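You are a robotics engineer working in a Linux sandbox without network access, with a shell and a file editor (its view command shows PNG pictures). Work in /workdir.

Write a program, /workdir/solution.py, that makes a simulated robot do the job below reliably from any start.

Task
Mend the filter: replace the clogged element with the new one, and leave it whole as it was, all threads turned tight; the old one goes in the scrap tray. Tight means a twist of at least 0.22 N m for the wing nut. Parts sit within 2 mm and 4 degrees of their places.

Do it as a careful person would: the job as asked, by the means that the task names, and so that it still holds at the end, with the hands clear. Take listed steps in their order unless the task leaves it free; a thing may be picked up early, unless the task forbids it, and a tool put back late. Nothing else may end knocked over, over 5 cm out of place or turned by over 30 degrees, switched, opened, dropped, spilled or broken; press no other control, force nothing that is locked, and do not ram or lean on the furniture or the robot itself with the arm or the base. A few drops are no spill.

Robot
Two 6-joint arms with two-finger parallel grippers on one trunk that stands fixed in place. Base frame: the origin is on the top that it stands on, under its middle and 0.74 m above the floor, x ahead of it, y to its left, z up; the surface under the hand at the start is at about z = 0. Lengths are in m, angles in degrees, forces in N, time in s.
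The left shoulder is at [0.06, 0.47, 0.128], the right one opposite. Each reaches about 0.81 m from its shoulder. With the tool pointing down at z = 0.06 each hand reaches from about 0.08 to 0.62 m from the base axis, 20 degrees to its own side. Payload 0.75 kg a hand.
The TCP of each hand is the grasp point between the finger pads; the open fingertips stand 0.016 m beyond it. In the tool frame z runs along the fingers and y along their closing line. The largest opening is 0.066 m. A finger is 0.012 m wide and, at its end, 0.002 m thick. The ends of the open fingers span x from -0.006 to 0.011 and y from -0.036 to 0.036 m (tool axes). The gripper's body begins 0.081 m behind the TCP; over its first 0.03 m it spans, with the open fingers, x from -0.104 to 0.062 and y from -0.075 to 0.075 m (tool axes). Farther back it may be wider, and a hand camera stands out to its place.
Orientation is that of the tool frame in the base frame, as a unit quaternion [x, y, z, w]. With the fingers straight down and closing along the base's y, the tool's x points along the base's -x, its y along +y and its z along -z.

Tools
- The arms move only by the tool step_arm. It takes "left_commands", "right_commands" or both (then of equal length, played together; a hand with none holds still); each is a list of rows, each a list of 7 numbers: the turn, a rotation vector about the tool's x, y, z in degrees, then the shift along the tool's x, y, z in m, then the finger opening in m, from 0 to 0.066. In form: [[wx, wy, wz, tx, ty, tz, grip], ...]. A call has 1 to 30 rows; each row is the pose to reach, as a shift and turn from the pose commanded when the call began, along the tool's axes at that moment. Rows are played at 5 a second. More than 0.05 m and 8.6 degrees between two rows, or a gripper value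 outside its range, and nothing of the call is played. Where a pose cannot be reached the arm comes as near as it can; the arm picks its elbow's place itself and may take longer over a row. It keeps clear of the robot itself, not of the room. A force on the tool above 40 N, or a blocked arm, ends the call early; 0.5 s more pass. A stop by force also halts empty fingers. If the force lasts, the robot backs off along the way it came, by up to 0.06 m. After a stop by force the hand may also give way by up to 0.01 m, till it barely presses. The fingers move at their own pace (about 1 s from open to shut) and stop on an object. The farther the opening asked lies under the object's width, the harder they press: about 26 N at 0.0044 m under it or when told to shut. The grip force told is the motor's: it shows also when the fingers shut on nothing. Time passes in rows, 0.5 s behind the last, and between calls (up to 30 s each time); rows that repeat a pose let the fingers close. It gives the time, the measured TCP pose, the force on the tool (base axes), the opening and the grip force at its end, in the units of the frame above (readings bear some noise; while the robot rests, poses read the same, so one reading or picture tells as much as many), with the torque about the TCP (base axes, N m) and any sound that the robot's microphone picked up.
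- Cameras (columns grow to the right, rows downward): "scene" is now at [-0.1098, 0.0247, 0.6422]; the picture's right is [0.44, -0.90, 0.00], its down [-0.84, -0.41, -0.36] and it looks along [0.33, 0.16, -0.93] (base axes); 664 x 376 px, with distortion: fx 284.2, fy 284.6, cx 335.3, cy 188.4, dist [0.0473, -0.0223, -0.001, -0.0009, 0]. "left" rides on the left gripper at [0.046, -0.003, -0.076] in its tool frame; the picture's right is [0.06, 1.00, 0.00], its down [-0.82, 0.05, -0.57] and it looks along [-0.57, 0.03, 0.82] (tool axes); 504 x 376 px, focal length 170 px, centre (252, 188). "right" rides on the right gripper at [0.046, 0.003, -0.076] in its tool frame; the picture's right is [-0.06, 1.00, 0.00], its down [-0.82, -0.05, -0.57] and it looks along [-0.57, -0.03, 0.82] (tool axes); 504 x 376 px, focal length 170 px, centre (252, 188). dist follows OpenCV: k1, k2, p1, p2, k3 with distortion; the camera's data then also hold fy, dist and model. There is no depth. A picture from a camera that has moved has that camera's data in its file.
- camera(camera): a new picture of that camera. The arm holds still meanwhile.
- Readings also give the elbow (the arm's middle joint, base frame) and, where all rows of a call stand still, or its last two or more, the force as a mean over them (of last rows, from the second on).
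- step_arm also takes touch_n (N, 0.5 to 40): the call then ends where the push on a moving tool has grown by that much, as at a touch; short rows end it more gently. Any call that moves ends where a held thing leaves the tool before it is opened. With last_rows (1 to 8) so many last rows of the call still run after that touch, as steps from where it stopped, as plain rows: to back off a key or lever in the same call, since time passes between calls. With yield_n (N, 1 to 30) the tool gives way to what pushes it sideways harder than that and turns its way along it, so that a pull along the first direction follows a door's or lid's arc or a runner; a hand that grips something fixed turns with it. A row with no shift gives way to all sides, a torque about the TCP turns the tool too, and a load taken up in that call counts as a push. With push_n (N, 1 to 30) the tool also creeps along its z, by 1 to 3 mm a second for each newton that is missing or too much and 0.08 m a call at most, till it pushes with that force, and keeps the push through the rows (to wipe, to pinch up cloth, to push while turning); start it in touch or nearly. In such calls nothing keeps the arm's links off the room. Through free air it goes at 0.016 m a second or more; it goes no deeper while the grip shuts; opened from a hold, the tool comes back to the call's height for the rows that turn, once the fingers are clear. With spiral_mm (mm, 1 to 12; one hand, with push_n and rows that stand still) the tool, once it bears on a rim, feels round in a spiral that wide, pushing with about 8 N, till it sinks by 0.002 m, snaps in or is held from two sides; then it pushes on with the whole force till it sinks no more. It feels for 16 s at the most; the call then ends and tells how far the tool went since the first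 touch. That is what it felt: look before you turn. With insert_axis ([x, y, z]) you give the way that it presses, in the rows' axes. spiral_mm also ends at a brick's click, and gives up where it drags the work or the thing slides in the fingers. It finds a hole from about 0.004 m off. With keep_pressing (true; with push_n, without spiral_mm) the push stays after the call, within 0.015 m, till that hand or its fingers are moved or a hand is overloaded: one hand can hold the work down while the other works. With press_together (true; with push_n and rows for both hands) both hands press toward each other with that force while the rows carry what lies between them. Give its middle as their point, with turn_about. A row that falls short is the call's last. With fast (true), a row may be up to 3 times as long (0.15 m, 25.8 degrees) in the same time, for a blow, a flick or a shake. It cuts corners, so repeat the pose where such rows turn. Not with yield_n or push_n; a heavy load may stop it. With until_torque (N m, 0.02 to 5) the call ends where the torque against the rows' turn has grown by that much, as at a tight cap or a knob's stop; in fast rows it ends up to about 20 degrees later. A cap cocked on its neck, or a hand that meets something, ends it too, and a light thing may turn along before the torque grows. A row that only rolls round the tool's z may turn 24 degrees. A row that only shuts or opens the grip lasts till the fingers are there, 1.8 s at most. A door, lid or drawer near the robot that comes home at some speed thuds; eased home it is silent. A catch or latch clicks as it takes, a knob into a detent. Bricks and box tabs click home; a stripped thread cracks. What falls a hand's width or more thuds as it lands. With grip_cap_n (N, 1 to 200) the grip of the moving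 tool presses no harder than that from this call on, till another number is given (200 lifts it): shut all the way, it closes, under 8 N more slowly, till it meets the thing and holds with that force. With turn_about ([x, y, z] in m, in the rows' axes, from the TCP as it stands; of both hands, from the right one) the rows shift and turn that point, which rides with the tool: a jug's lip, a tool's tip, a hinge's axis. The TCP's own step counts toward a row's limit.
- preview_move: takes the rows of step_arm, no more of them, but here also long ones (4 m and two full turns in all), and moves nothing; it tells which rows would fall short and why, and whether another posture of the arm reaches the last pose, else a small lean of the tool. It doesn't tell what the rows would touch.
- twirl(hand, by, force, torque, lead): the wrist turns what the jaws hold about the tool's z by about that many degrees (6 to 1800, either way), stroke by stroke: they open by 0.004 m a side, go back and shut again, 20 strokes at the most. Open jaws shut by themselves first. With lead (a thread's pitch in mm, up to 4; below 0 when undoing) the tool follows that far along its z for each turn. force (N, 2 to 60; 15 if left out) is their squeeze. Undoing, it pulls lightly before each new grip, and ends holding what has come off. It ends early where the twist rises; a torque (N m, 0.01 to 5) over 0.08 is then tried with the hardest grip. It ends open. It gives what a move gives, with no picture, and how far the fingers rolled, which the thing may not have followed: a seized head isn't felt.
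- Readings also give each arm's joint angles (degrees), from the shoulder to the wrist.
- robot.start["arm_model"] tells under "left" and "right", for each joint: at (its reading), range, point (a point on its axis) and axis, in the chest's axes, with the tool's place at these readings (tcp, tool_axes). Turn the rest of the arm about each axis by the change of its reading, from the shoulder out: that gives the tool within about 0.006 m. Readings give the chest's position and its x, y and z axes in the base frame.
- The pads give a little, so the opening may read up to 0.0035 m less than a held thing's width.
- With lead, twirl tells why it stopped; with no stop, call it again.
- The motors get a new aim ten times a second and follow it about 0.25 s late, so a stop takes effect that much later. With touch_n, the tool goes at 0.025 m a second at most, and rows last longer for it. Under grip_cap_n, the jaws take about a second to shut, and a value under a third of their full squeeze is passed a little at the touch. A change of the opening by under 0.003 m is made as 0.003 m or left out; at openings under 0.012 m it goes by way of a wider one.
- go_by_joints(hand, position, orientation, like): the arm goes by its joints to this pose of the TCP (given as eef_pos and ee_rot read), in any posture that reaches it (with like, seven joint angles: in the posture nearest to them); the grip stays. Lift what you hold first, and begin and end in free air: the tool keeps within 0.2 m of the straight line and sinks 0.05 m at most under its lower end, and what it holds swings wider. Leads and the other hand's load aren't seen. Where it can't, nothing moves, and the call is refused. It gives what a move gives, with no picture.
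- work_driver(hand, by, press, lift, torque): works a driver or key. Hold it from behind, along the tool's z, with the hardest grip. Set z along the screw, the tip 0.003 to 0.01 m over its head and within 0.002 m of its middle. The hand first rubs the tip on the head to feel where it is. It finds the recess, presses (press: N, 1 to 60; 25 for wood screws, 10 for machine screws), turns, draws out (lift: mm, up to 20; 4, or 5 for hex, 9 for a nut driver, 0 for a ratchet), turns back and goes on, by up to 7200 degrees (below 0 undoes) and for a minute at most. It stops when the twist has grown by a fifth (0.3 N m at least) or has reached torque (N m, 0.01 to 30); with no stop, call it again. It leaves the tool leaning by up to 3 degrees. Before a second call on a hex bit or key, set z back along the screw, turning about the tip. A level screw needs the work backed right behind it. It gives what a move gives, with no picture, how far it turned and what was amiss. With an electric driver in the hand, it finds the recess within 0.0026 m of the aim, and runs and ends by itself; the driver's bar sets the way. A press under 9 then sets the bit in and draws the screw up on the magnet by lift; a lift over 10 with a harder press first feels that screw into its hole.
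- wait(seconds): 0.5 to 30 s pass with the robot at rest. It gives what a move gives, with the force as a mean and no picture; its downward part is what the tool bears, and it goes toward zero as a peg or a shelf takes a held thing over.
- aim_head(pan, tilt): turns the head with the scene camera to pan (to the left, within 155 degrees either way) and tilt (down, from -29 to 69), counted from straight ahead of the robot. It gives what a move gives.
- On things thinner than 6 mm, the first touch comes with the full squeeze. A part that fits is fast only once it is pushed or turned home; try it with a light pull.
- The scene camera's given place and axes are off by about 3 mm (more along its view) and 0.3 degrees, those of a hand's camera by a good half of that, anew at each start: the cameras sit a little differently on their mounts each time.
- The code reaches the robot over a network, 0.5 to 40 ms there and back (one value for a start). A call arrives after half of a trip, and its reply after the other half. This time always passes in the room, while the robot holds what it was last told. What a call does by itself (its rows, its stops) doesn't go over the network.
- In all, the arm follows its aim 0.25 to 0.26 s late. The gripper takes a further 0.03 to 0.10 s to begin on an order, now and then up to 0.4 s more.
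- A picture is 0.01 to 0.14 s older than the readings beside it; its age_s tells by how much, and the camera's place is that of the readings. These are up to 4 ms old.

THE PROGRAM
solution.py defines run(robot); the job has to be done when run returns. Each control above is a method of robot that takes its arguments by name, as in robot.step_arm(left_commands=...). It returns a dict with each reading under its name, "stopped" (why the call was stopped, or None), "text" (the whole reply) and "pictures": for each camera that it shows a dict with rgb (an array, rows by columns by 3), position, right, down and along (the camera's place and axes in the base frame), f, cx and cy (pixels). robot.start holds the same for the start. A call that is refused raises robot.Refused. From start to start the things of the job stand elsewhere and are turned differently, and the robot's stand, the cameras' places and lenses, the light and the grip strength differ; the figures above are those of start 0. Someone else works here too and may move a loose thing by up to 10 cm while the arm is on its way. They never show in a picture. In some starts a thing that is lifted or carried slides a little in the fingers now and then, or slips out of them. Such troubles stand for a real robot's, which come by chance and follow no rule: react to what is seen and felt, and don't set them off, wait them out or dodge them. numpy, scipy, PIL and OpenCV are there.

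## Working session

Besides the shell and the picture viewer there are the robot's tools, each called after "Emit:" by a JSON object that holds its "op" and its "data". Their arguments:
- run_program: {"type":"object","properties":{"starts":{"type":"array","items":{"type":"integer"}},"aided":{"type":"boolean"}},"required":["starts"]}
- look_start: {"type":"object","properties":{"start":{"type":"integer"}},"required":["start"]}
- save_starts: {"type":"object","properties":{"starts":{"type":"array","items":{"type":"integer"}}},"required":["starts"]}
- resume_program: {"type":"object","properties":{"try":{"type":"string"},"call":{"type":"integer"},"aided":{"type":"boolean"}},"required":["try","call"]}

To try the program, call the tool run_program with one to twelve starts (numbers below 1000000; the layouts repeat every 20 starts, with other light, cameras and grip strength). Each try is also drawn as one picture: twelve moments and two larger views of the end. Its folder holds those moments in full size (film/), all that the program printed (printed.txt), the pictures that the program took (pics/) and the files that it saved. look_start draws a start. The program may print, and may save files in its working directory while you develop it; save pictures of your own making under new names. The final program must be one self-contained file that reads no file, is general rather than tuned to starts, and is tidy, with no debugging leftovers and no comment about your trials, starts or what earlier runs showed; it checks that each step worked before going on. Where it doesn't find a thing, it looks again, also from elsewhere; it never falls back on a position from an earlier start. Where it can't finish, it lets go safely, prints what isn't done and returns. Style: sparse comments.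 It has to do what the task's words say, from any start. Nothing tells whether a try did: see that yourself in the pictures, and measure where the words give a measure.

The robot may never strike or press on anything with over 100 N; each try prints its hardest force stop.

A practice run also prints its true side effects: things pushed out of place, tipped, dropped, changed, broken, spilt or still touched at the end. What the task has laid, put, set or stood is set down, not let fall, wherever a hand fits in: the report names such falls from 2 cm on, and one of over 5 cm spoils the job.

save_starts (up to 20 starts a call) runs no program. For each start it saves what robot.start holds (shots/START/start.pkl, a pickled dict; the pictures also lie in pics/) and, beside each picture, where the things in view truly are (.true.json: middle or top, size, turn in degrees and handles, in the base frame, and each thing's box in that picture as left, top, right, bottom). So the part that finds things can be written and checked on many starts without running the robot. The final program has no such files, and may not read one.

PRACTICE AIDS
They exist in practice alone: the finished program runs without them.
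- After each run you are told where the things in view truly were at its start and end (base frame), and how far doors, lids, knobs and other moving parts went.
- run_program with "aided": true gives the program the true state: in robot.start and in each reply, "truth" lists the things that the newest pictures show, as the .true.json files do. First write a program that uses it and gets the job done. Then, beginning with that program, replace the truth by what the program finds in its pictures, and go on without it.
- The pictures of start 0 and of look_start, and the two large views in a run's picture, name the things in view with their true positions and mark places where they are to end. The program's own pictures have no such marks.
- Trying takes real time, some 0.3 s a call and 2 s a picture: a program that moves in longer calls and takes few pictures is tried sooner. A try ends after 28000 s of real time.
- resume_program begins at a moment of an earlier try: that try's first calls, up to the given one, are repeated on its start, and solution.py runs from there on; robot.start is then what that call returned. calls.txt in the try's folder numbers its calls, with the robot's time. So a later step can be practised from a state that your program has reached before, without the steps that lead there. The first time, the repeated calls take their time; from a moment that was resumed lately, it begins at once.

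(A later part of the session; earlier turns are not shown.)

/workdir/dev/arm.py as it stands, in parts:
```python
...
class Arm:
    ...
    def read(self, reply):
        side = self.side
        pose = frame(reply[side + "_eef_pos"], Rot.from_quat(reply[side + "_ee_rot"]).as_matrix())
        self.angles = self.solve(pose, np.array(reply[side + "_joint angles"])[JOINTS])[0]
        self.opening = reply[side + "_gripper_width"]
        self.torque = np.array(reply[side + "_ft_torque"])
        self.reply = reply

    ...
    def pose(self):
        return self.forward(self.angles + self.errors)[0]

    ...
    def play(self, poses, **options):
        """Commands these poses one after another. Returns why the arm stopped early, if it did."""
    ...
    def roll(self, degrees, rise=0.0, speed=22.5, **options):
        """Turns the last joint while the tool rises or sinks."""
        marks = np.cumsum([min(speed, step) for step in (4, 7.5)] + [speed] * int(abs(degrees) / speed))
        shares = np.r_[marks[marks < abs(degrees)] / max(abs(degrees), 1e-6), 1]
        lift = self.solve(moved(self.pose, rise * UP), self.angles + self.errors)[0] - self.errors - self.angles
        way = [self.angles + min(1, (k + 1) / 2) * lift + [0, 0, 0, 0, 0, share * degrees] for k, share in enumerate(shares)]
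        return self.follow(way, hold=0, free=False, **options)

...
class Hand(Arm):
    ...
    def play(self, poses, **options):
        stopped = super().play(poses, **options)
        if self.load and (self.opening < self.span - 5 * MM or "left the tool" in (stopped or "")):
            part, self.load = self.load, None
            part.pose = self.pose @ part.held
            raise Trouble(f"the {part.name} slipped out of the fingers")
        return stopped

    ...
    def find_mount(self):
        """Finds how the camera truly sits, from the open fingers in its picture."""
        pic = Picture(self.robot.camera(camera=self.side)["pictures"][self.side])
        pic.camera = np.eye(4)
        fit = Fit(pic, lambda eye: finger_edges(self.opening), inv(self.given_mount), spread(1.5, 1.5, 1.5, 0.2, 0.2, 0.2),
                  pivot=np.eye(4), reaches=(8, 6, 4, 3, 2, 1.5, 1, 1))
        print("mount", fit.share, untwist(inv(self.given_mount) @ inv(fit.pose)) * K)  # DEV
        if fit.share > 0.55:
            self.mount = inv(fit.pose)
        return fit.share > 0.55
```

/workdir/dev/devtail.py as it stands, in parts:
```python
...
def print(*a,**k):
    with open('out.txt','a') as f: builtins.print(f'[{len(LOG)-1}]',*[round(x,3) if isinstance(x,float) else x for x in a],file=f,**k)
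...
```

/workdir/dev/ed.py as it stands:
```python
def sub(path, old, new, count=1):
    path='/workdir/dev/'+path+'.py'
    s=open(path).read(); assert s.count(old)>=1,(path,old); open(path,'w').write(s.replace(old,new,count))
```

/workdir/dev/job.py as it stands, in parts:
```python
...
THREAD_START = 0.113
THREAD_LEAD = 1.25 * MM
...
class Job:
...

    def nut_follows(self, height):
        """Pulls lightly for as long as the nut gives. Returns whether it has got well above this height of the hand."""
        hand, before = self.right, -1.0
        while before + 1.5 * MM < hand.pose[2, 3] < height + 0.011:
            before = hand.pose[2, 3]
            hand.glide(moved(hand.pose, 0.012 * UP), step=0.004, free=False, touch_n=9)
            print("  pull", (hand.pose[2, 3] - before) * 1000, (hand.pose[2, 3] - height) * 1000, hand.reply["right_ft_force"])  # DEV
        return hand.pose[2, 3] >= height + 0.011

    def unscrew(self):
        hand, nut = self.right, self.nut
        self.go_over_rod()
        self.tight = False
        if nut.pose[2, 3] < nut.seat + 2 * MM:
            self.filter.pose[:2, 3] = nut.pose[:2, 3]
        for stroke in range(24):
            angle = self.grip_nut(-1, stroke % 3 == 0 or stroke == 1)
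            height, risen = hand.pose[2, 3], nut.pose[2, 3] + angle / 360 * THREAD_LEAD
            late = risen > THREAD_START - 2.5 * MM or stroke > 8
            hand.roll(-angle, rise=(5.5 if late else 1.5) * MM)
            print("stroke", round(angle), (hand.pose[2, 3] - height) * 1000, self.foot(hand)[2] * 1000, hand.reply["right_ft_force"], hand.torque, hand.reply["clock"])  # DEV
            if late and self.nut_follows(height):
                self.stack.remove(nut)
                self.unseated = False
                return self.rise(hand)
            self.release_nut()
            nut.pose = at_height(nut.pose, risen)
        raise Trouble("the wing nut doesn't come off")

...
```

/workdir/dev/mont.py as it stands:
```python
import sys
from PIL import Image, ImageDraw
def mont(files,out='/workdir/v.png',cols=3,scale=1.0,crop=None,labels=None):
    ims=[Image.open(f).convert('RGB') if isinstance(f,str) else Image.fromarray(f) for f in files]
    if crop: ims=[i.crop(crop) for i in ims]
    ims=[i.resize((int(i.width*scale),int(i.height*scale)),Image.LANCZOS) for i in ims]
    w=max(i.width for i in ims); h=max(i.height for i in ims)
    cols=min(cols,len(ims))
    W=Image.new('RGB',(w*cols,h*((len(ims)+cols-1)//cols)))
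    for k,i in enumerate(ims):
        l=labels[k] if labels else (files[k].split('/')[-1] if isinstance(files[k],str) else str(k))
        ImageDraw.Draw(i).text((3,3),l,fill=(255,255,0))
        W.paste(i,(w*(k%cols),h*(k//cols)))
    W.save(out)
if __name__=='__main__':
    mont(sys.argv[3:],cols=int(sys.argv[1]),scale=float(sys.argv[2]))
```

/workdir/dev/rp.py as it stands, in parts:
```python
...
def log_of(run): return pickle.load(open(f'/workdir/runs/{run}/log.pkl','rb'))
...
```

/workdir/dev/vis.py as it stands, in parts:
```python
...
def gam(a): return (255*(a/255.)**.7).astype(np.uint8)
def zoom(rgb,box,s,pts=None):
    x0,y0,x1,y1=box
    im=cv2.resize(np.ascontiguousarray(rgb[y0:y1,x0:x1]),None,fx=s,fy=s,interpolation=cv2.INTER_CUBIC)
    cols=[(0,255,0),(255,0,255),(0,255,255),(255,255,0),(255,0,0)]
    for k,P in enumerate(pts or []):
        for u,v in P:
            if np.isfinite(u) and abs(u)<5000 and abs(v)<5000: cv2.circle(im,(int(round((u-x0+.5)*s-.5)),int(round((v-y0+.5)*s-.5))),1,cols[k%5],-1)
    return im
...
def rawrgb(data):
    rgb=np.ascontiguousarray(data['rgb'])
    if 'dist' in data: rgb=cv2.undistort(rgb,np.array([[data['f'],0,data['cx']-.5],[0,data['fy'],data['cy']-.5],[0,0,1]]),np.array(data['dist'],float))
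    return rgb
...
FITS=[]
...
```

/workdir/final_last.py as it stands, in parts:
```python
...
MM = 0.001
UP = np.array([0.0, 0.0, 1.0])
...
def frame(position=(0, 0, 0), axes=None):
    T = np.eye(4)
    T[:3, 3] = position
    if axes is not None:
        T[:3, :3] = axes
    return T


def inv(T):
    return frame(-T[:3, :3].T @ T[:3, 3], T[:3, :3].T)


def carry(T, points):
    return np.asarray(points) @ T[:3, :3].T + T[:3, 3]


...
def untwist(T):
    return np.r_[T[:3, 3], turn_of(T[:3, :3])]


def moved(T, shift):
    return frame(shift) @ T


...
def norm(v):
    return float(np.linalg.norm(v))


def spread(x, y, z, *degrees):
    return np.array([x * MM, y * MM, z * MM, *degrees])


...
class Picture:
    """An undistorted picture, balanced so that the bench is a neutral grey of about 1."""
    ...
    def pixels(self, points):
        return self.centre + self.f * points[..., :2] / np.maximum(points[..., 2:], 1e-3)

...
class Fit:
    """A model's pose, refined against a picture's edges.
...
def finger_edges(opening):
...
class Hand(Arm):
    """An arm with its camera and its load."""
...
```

```bash
cd /workdir; for d in runs/03[03]_* runs/040_*; do echo -n "$(basename $d | cut -c10-):$(grep -E "calib" $d/out.txt | sed -n 3p | awk '{print $NF}') "; done; echo; cat > /tmp/a.py <<'EOF'
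import sys; sys.path.insert(0,'/workdir/dev')
from rp import *
L=log_of('040_start613')
class R: start=L[0][1]
job=Job(R); h=job.right
ims=[]
for call in (6,9,11,13):
    d=L[call][1]['pictures']['right']; pic=Picture(d); pic.camera=np.eye(4)
    op=[x for n,x in L[:call] if 'right_eef_pos' in x][-1]['right_gripper_width']
    fit=Fit(pic,lambda eye: finger_edges(op),inv(h.given_mount),spread(1.5,1.5,1.5,.2,.2,.2),pivot=np.eye(4),reaches=(8,6,4,3,2,1.5,1,1))
    print(call,op,fit.share,untwist(inv(h.given_mount)@inv(fit.pose))*K)
    uv0=pic.pixels(carry(inv(h.given_mount),finger_edges(op)[:,:3]))
    if call in (6,13): ims.append(zoom(gam(rawrgb(d)),(0,120,504,376),3,[fit.uv,uv0]))
cv2.imwrite('/workdir/v.png',np.vstack(ims)[:,:,::-1])
EOF
python3 /tmp/a.py
```

```text
301:4.567 302:4.025 304:4.896 306:4.067 307:3.918 309:4.104 310:4.798 311:4.375 312:4.867 315:4.69 316:4.508 318:5.253 311:4.445 400:4.749 403:5.042 405:4.352 408:5.023 413:3.875 414:4.628 417:3.854 419:3.771 422:3.676 426:5.054 431:5.773 601:5.462 602:3.182 605:4.953 606:3.575 608:4.64 613:8.012 614:5.703 617:3.592 619:4.421 621:4.245 630:4.781 636:4.803 
6 0.066 0.663697361946106 [ 1.43 -2.85  1.08  0.02  0.01 -0.1 ]
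9 0.066 0.6371681690216064 [ 1.44 -2.83  1.03  0.02  0.01 -0.11]
11 0.066 0.6531898975372314 [ 1.45 -2.83  1.01  0.02  0.01 -0.09]
13 0.066 0.6689642071723938 [ 1.41 -2.79  1.    0.04  0.02 -0.13]
```

View /workdir/v.png

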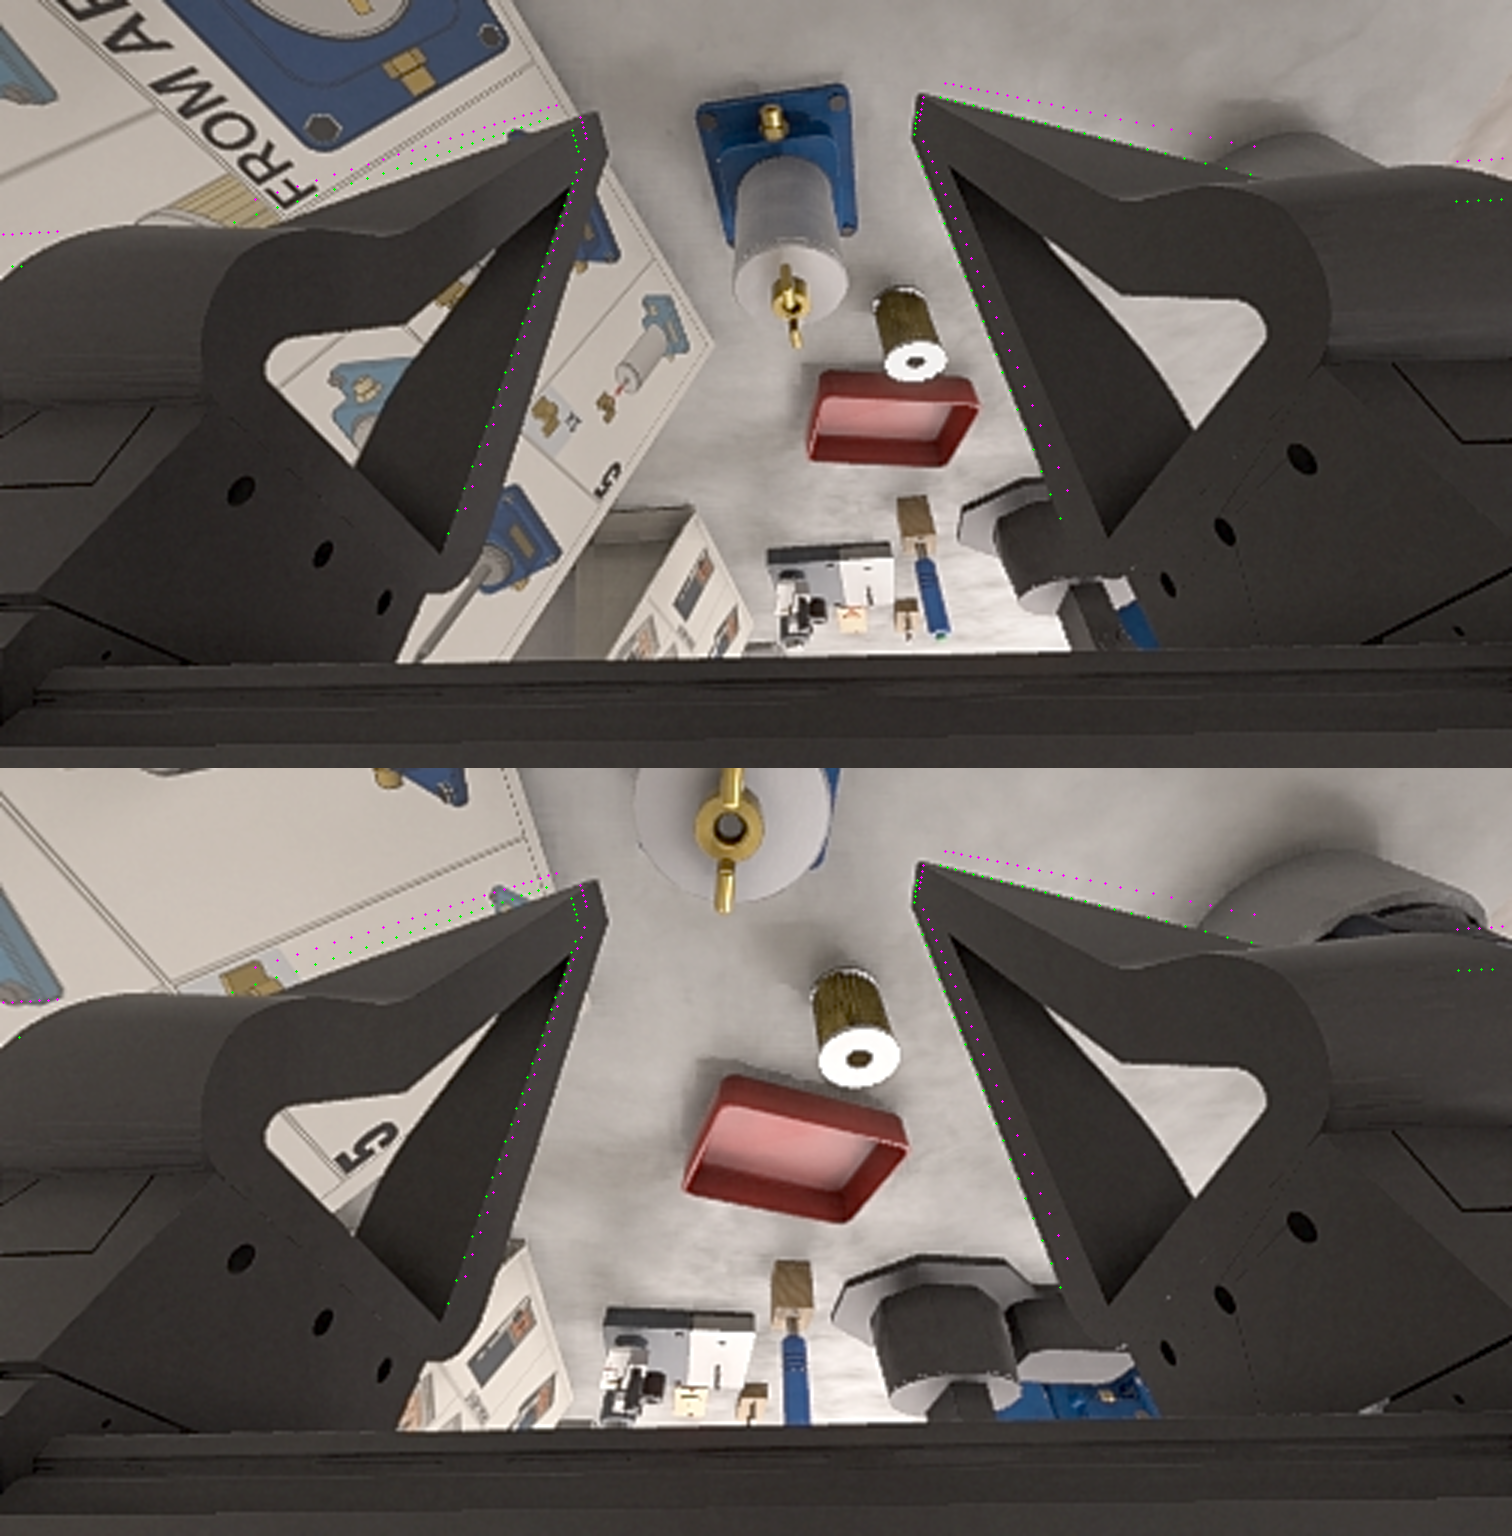

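```bash
cd /workdir; ls shots | tr '\n' ' '; df -h /workdir | tail -1; du -sh runs shots
```

```text
0 1 10 11 12 13 14 15 16 17 18 19 2 3 4 5 6 7 8 9 /dev/vda        252G  6.6G   75G   9% /
5.1G	runs
54M	shots
```

Emit:
{"op": "save_starts", "data": {"starts": [2000,2001,2002,2003,2004,2005,2006,2007,2008,2009,2010,2011,2012,2013,2014,2015,2016,2017,2018,2019]}}

```text
shots/2000: start.pkl, pics/000_scene.true.json, pics/000_right.true.json, pics/000_left.true.json
shots/2001: start.pkl, pics/000_scene.true.json, pics/000_right.true.json, pics/000_left.true.json
shots/2002: start.pkl, pics/000_scene.true.json, pics/000_right.true.json, pics/000_left.true.json
shots/2003: start.pkl, pics/000_scene.true.json, pics/000_right.true.json, pics/000_left.true.json
shots/2004: start.pkl, pics/000_scene.true.json, pics/000_right.true.json, pics/000_left.true.json
shots/2005: start.pkl, pics/000_scene.true.json, pics/000_right.true.json, pics/000_left.true.json
shots/2006: start.pkl, pics/000_scene.true.json, pics/000_right.true.json, pics/000_left.true.json
shots/2007: start.pkl, pics/000_scene.true.json, pics/000_right.true.json, pics/000_left.true.json
shots/2008: start.pkl, pics/000_scene.true.json, pics/000_right.true.json, pics/000_left.true.json
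shots/2009: start.pkl, pics/000_scene.true.json, pics/000_right.true.json, pics/000_left.true.json
shots/2010: start.pkl, pics/000_scene.true.json, pics/000_right.true.json, pics/000_left.true.json
shots/2011: start.pkl, pics/000_scene.true.json, pics/000_right.true.json, pics/000_left.true.json
shots/2012: start.pkl, pics/000_scene.true.json, pics/000_right.true.json, pics/000_left.true.json
shots/2013: start.pkl, pics/000_scene.true.json, pics/000_right.true.json, pics/000_left.true.json
shots/2014: start.pkl, pics/000_scene.true.json, pics/000_right.true.json, pics/000_left.true.json
shots/2015: start.pkl, pics/000_scene.true.json, pics/000_right.true.json, pics/000_left.true.json
shots/2016: start.pkl, pics/000_scene.true.json, pics/000_right.true.json, pics/000_left.true.json
shots/2017: start.pkl, pics/000_scene.true.json, pics/000_right.true.json, pics/000_left.true.json
shots/2018: start.pkl, pics/000_scene.true.json, pics/000_right.true.json, pics/000_left.true.json
shots/2019: start.pkl, pics/000_scene.true.json, pics/000_right.true.json, pics/000_left.true.json
```

Emit:
{"op": "save_starts", "data": {"starts": [2020,2021,2022,2023,2024,2025,2026,2027,2028,2029,2030,2031,2032,2033,2034,2035,2036,2037,2038,2039]}}

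```text
shots/2020: start.pkl, pics/000_scene.true.json, pics/000_right.true.json, pics/000_left.true.json
shots/2021: start.pkl, pics/000_scene.true.json, pics/000_right.true.json, pics/000_left.true.json
shots/2022: start.pkl, pics/000_scene.true.json, pics/000_right.true.json, pics/000_left.true.json
shots/2023: start.pkl, pics/000_scene.true.json, pics/000_right.true.json, pics/000_left.true.json
shots/2024: start.pkl, pics/000_scene.true.json, pics/000_right.true.json, pics/000_left.true.json
shots/2025: start.pkl, pics/000_scene.true.json, pics/000_right.true.json, pics/000_left.true.json
shots/2026: start.pkl, pics/000_scene.true.json, pics/000_right.true.json, pics/000_left.true.json
shots/2027: start.pkl, pics/000_scene.true.json, pics/000_right.true.json, pics/000_left.true.json
shots/2028: start.pkl, pics/000_scene.true.json, pics/000_right.true.json, pics/000_left.true.json
shots/2029: start.pkl, pics/000_scene.true.json, pics/000_right.true.json, pics/000_left.true.json
shots/2030: start.pkl, pics/000_scene.true.json, pics/000_right.true.json, pics/000_left.true.json
shots/2031: start.pkl, pics/000_scene.true.json, pics/000_right.true.json, pics/000_left.true.json
shots/2032: start.pkl, pics/000_scene.true.json, pics/000_right.true.json, pics/000_left.true.json
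shots/2033: start.pkl, pics/000_scene.true.json, pics/000_right.true.json, pics/000_left.true.json
shots/2034: start.pkl, pics/000_scene.true.json, pics/000_right.true.json, pics/000_left.true.json
shots/2035: start.pkl, pics/000_scene.true.json, pics/000_right.true.json, pics/000_left.true.json
shots/2036: start.pkl, pics/000_scene.true.json, pics/000_right.true.json, pics/000_left.true.json
shots/2037: start.pkl, pics/000_scene.true.json, pics/000_right.true.json, pics/000_left.true.json
shots/2038: start.pkl, pics/000_scene.true.json, pics/000_right.true.json, pics/000_left.true.json
shots/2039: start.pkl, pics/000_scene.true.json, pics/000_right.true.json, pics/000_left.true.json
```

Emit:
{"op": "save_starts", "data": {"starts": [2040,2041,2042,2043,2044,2045,2046,2047,2048,2049,2050,2051,2052,2053,2054,2055,2056,2057,2058,2059]}}

```text
shots/2040: start.pkl, pics/000_scene.true.json, pics/000_right.true.json, pics/000_left.true.json
shots/2041: start.pkl, pics/000_scene.true.json, pics/000_right.true.json, pics/000_left.true.json
shots/2042: start.pkl, pics/000_scene.true.json, pics/000_right.true.json, pics/000_left.true.json
shots/2043: start.pkl, pics/000_scene.true.json, pics/000_right.true.json, pics/000_left.true.json
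shots/2044: start.pkl, pics/000_scene.true.json, pics/000_right.true.json, pics/000_left.true.json
shots/2045: start.pkl, pics/000_scene.true.json, pics/000_right.true.json, pics/000_left.true.json
shots/2046: start.pkl, pics/000_scene.true.json, pics/000_right.true.json, pics/000_left.true.json
shots/2047: start.pkl, pics/000_scene.true.json, pics/000_right.true.json, pics/000_left.true.json
shots/2048: start.pkl, pics/000_scene.true.json, pics/000_right.true.json, pics/000_left.true.json
shots/2049: start.pkl, pics/000_scene.true.json, pics/000_right.true.json, pics/000_left.true.json
shots/2050: start.pkl, pics/000_scene.true.json, pics/000_right.true.json, pics/000_left.true.json
shots/2051: start.pkl, pics/000_scene.true.json, pics/000_right.true.json, pics/000_left.true.json
shots/2052: start.pkl, pics/000_scene.true.json, pics/000_right.true.json, pics/000_left.true.json
shots/2053: start.pkl, pics/000_scene.true.json, pics/000_right.true.json, pics/000_left.true.json
shots/2054: start.pkl, pics/000_scene.true.json, pics/000_right.true.json, pics/000_left.true.json
shots/2055: start.pkl, pics/000_scene.true.json, pics/000_right.true.json, pics/000_left.true.json
shots/2056: start.pkl, pics/000_scene.true.json, pics/000_right.true.json, pics/000_left.true.json
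shots/2057: start.pkl, pics/000_scene.true.json, pics/000_right.true.json, pics/000_left.true.json
shots/2058: start.pkl, pics/000_scene.true.json, pics/000_right.true.json, pics/000_left.true.json
shots/2059: start.pkl, pics/000_scene.true.json, pics/000_right.true.json, pics/000_left.true.json
```

```bash
cd /workdir; cat > /tmp/b.py <<'EOF'
import sys; sys.path.insert(0,'/workdir/dev')
from rp import *
import vis
def cases():
    for f in sorted(glob.glob('/workdir/shots/*/start.pkl')):
        s=pickle.load(open(f,'rb'))
        for side in ('right','left'): yield f.split('/')[-2]+side[0],s,side,s['pictures'][side]
    L=log_of('040_start613'); yield '613',L[0][1],'right',L[6][1]['pictures']['right']
X=[];S=[]
for name,s,side,d in cases():
    class R: start=s
    h=Hand(R,side); pic=Picture(d); pic.camera=np.eye(4); g=inv(h.given_mount); curve=finger_edges(0.066)
    def fit(start,reaches): return Fit(pic,lambda eye: curve,g,spread(1.5,1.5,1.5,.2,.2,.2),np.eye(4),start,reaches)
    old=fit(None,(8,6,4,3,2,1.5,1,1)); t=time.time()
    fits=[fit(g@frame(np.array(x)*3*MM),(8,6,4,3,2,1.5,1,1)) for x in itertools.product((0,-1,1),repeat=3)]
    t=time.time()-t
    best=max(fits,key=lambda f:f.share)
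    x=lambda f: untwist(g@inv(f.pose))*K
    agree=[norm(x(f)[:3]-x(best)[:3])<0.5 for f in fits]
    second=max([f.share for f,a in zip(fits,agree) if not a],default=0)
    X.append(x(best)); S.append((best.share,second,sum(agree)))
    if norm(x(old)[:3]-x(best)[:3])>0.4 or best.share<0.7 or best.share-second<0.05: print(name,round(old.share,2),x(old),'->',round(best.share,2),x(best),sum(agree),round(second,2),round(t,2))
    vis.FITS.clear()
X=np.array(X);S=np.array(S);print(len(X),X.mean(0),X.std(0),np.abs(X).max(0)); print(np.percentile(S,[0,5,50,95,100],axis=0))
EOF
python3 /tmp/b.py
```

```text
14r 0.46 [ 0.77  0.3   3.83 -0.03 -0.01 -0.05] -> 0.85 [ 0.85  3.5   0.56 -0.13  0.01 -0.06] 14 0.48 0.15
2003r 0.87 [-1.09  1.5  -3.4   0.06 -0.14  0.03] -> 0.87 [-1.09  1.5  -3.4   0.06 -0.14  0.03] 16 0.83 0.18
2016l 0.89 [ 0.89  1.66  1.16 -0.06  0.04 -0.06] -> 0.89 [ 0.89  1.65  1.16 -0.06  0.03 -0.06] 22 0.86 0.15
2032l 0.72 [ 0.43  0.44  0.42  0.1  -0.06  0.08] -> 0.83 [ 0.03 -0.05  0.73  0.02  0.12 -0.22] 3 0.73 0.17
3r 0.97 [ 0.6  -0.16  3.57  0.07 -0.04  0.03] -> 0.97 [ 0.6  -0.16  3.57  0.07 -0.04  0.03] 25 0.96 0.16
5l 0.3 [-0.93  1.37 -0.66 -0.02 -0.01  0.04] -> 0.94 [ 1.35  2.53  4.99 -0.06  0.12 -0.02] 11 0.57 0.16
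6l 0.9 [ 1.19 -1.23  0.76 -0.05  0.16 -0.12] -> 0.91 [ 1.15 -0.82  0.13  0.1   0.13 -0.15] 1 0.9 0.16
613 0.66 [ 1.43 -2.85  1.08  0.02  0.01 -0.1 ] -> 0.83 [-1.08 -0.72 -8.57 -0.02 -0.05 -0.09] 4 0.66 0.2
161 [-0.07  0.31  0.3   0.01 -0.   -0.01] [1.16 1.02 2.07 0.08 0.08 0.11] [3.29 3.5  8.57 0.18 0.25 0.29]
[[ 0.75  0.    1.  ]
 [ 0.8   0.   15.  ]
 [ 0.87  0.47 23.  ]
 [ 0.95  0.73 27.  ]
 [ 1.    0.96 27.  ]]
```

```bash
cd /workdir; grep -n "def find_mount" -A 12 dev/arm.py; ./py - <<'EOF'
from ed import sub
sub('arm','''        fit = Fit(pic, lambda eye: finger_edges(self.opening), inv(self.given_mount), spread(1.5, 1.5, 1.5, 0.2, 0.2, 0.2),
                  pivot=np.eye(4), reaches=(8, 6, 4, 3, 2, 1.5, 1, 1))
''','''        fingers, guess = finger_edges(self.opening), inv(self.given_mount)
        starts = [guess @ frame(np.array(shift) * MM) for shift in itertools.product((0, -3, 3), (0, -3, 3), (0, -4, 4, -8, 8))]
        fit = max((Fit(pic, lambda eye: fingers, guess, spread(1.5, 1.5, 2, 0.2, 0.2, 0.2), np.eye(4), start, (8, 6, 4, 3, 2, 1.5, 1, 1))
                   for start in starts), key=lambda fit: fit.share)
''')
sub('arm','''        if fit.share > 0.55:
            self.mount = inv(fit.pose)
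        return fit.share > 0.55''','''        if fit.share > 0.6:
            self.mount = inv(fit.pose)
        return fit.share > 0.6''')
sub('arm','''        self.torque = np.array(reply[side + "_ft_torque"])
''','''        self.force, self.torque = np.array(reply[side + "_ft_force"]), np.array(reply[side + "_ft_torque"])
''')
import re
s=open('/workdir/dev/job.py').read()
a=s.index('    def nut_follows'); b=s.index('    def unscrew')
s=s[:a]+'''    def nut_follows(self, pull):
        """Pulls with this force at the most. Returns whether the nut comes along."""
        hand = self.right
        height, spare = hand.pose[2, 3], pull + hand.force[2]
        if spare > 0.5:
            hand.play([moved(hand.command, rise * MM * UP) for rise in np.linspace(1.2, 15.6, 13)], touch_n=min(spare, 2 * pull))
        print("  pull", spare, (hand.pose[2, 3] - height) * 1000, hand.force)  # DEV
        return hand.pose[2, 3] > height + 5 * MM

'''+s[b:]
open('/workdir/dev/job.py','w').write(s)
sub('job','''            late = risen > THREAD_START - 2.5 * MM or stroke > 8
            hand.roll(-angle, rise=(5.5 if late else 1.5) * MM)
''','''            hand.roll(-angle, rise=2 * MM)
''')
sub('job','''            if late and self.nut_follows(height):''','''            if (risen > THREAD_START - 2.5 * MM or stroke > 8) and self.nut_follows(max(10, stroke)):''')
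sub('job','''            height, risen = hand.pose[2, 3], nut.pose[2, 3] + angle / 360 * THREAD_LEAD
''','''            height = hand.pose[2, 3]  # DEV
            risen = nut.pose[2, 3] + angle / 360 * THREAD_LEAD
''')
EOF
grep -n "def unscrew" -A 22 dev/job.py; ./mk e17
```

```text
273:    def find_mount(self):
274-        """Finds how the camera truly sits, from the open fingers in its picture."""
275-        pic = Picture(self.robot.camera(camera=self.side)["pictures"][self.side])
276-        pic.camera = np.eye(4)
277-        fit = Fit(pic, lambda eye: finger_edges(self.opening), inv(self.given_mount), spread(1.5, 1.5, 1.5, 0.2, 0.2, 0.2),
278-                  pivot=np.eye(4), reaches=(8, 6, 4, 3, 2, 1.5, 1, 1))
279-        print("mount", fit.share, untwist(inv(self.given_mount) @ inv(fit.pose)) * K)  # DEV
280-        if fit.share > 0.55:
281-            self.mount = inv(fit.pose)
282-        return fit.share > 0.55
631:    def unscrew(self):
632-        hand, nut = self.right, self.nut
633-        self.go_over_rod()
634-        self.tight = False
635-        if nut.pose[2, 3] < nut.seat + 2 * MM:
636-            self.filter.pose[:2, 3] = nut.pose[:2, 3]
637-        for stroke in range(24):
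638-            angle = self.grip_nut(-1, stroke % 3 == 0 or stroke == 1)
639-            height = hand.pose[2, 3]  # DEV
640-            risen = nut.pose[2, 3] + angle / 360 * THREAD_LEAD
641-            hand.roll(-angle, rise=2 * MM)
642-            print("stroke", round(angle), (hand.pose[2, 3] - height) * 1000, self.foot(hand)[2] * 1000, hand.reply["right_ft_force"], hand.torque, hand.reply["clock"])  # DEV
643-            if (risen > THREAD_START - 2.5 * MM or stroke > 8) and self.nut_follows(max(10, stroke)):
644-                self.stack.remove(nut)
645-                self.unseated = False
646-                return self.rise(hand)
647-            self.release_nut()
648-            nut.pose = at_height(nut.pose, risen)
649-        raise Trouble("the wing nut doesn't come off")
650-
651-    def start_nut(self):
652-        hand, nut = self.right, self.nut
653-        self.slide_on(THREAD_START)
```

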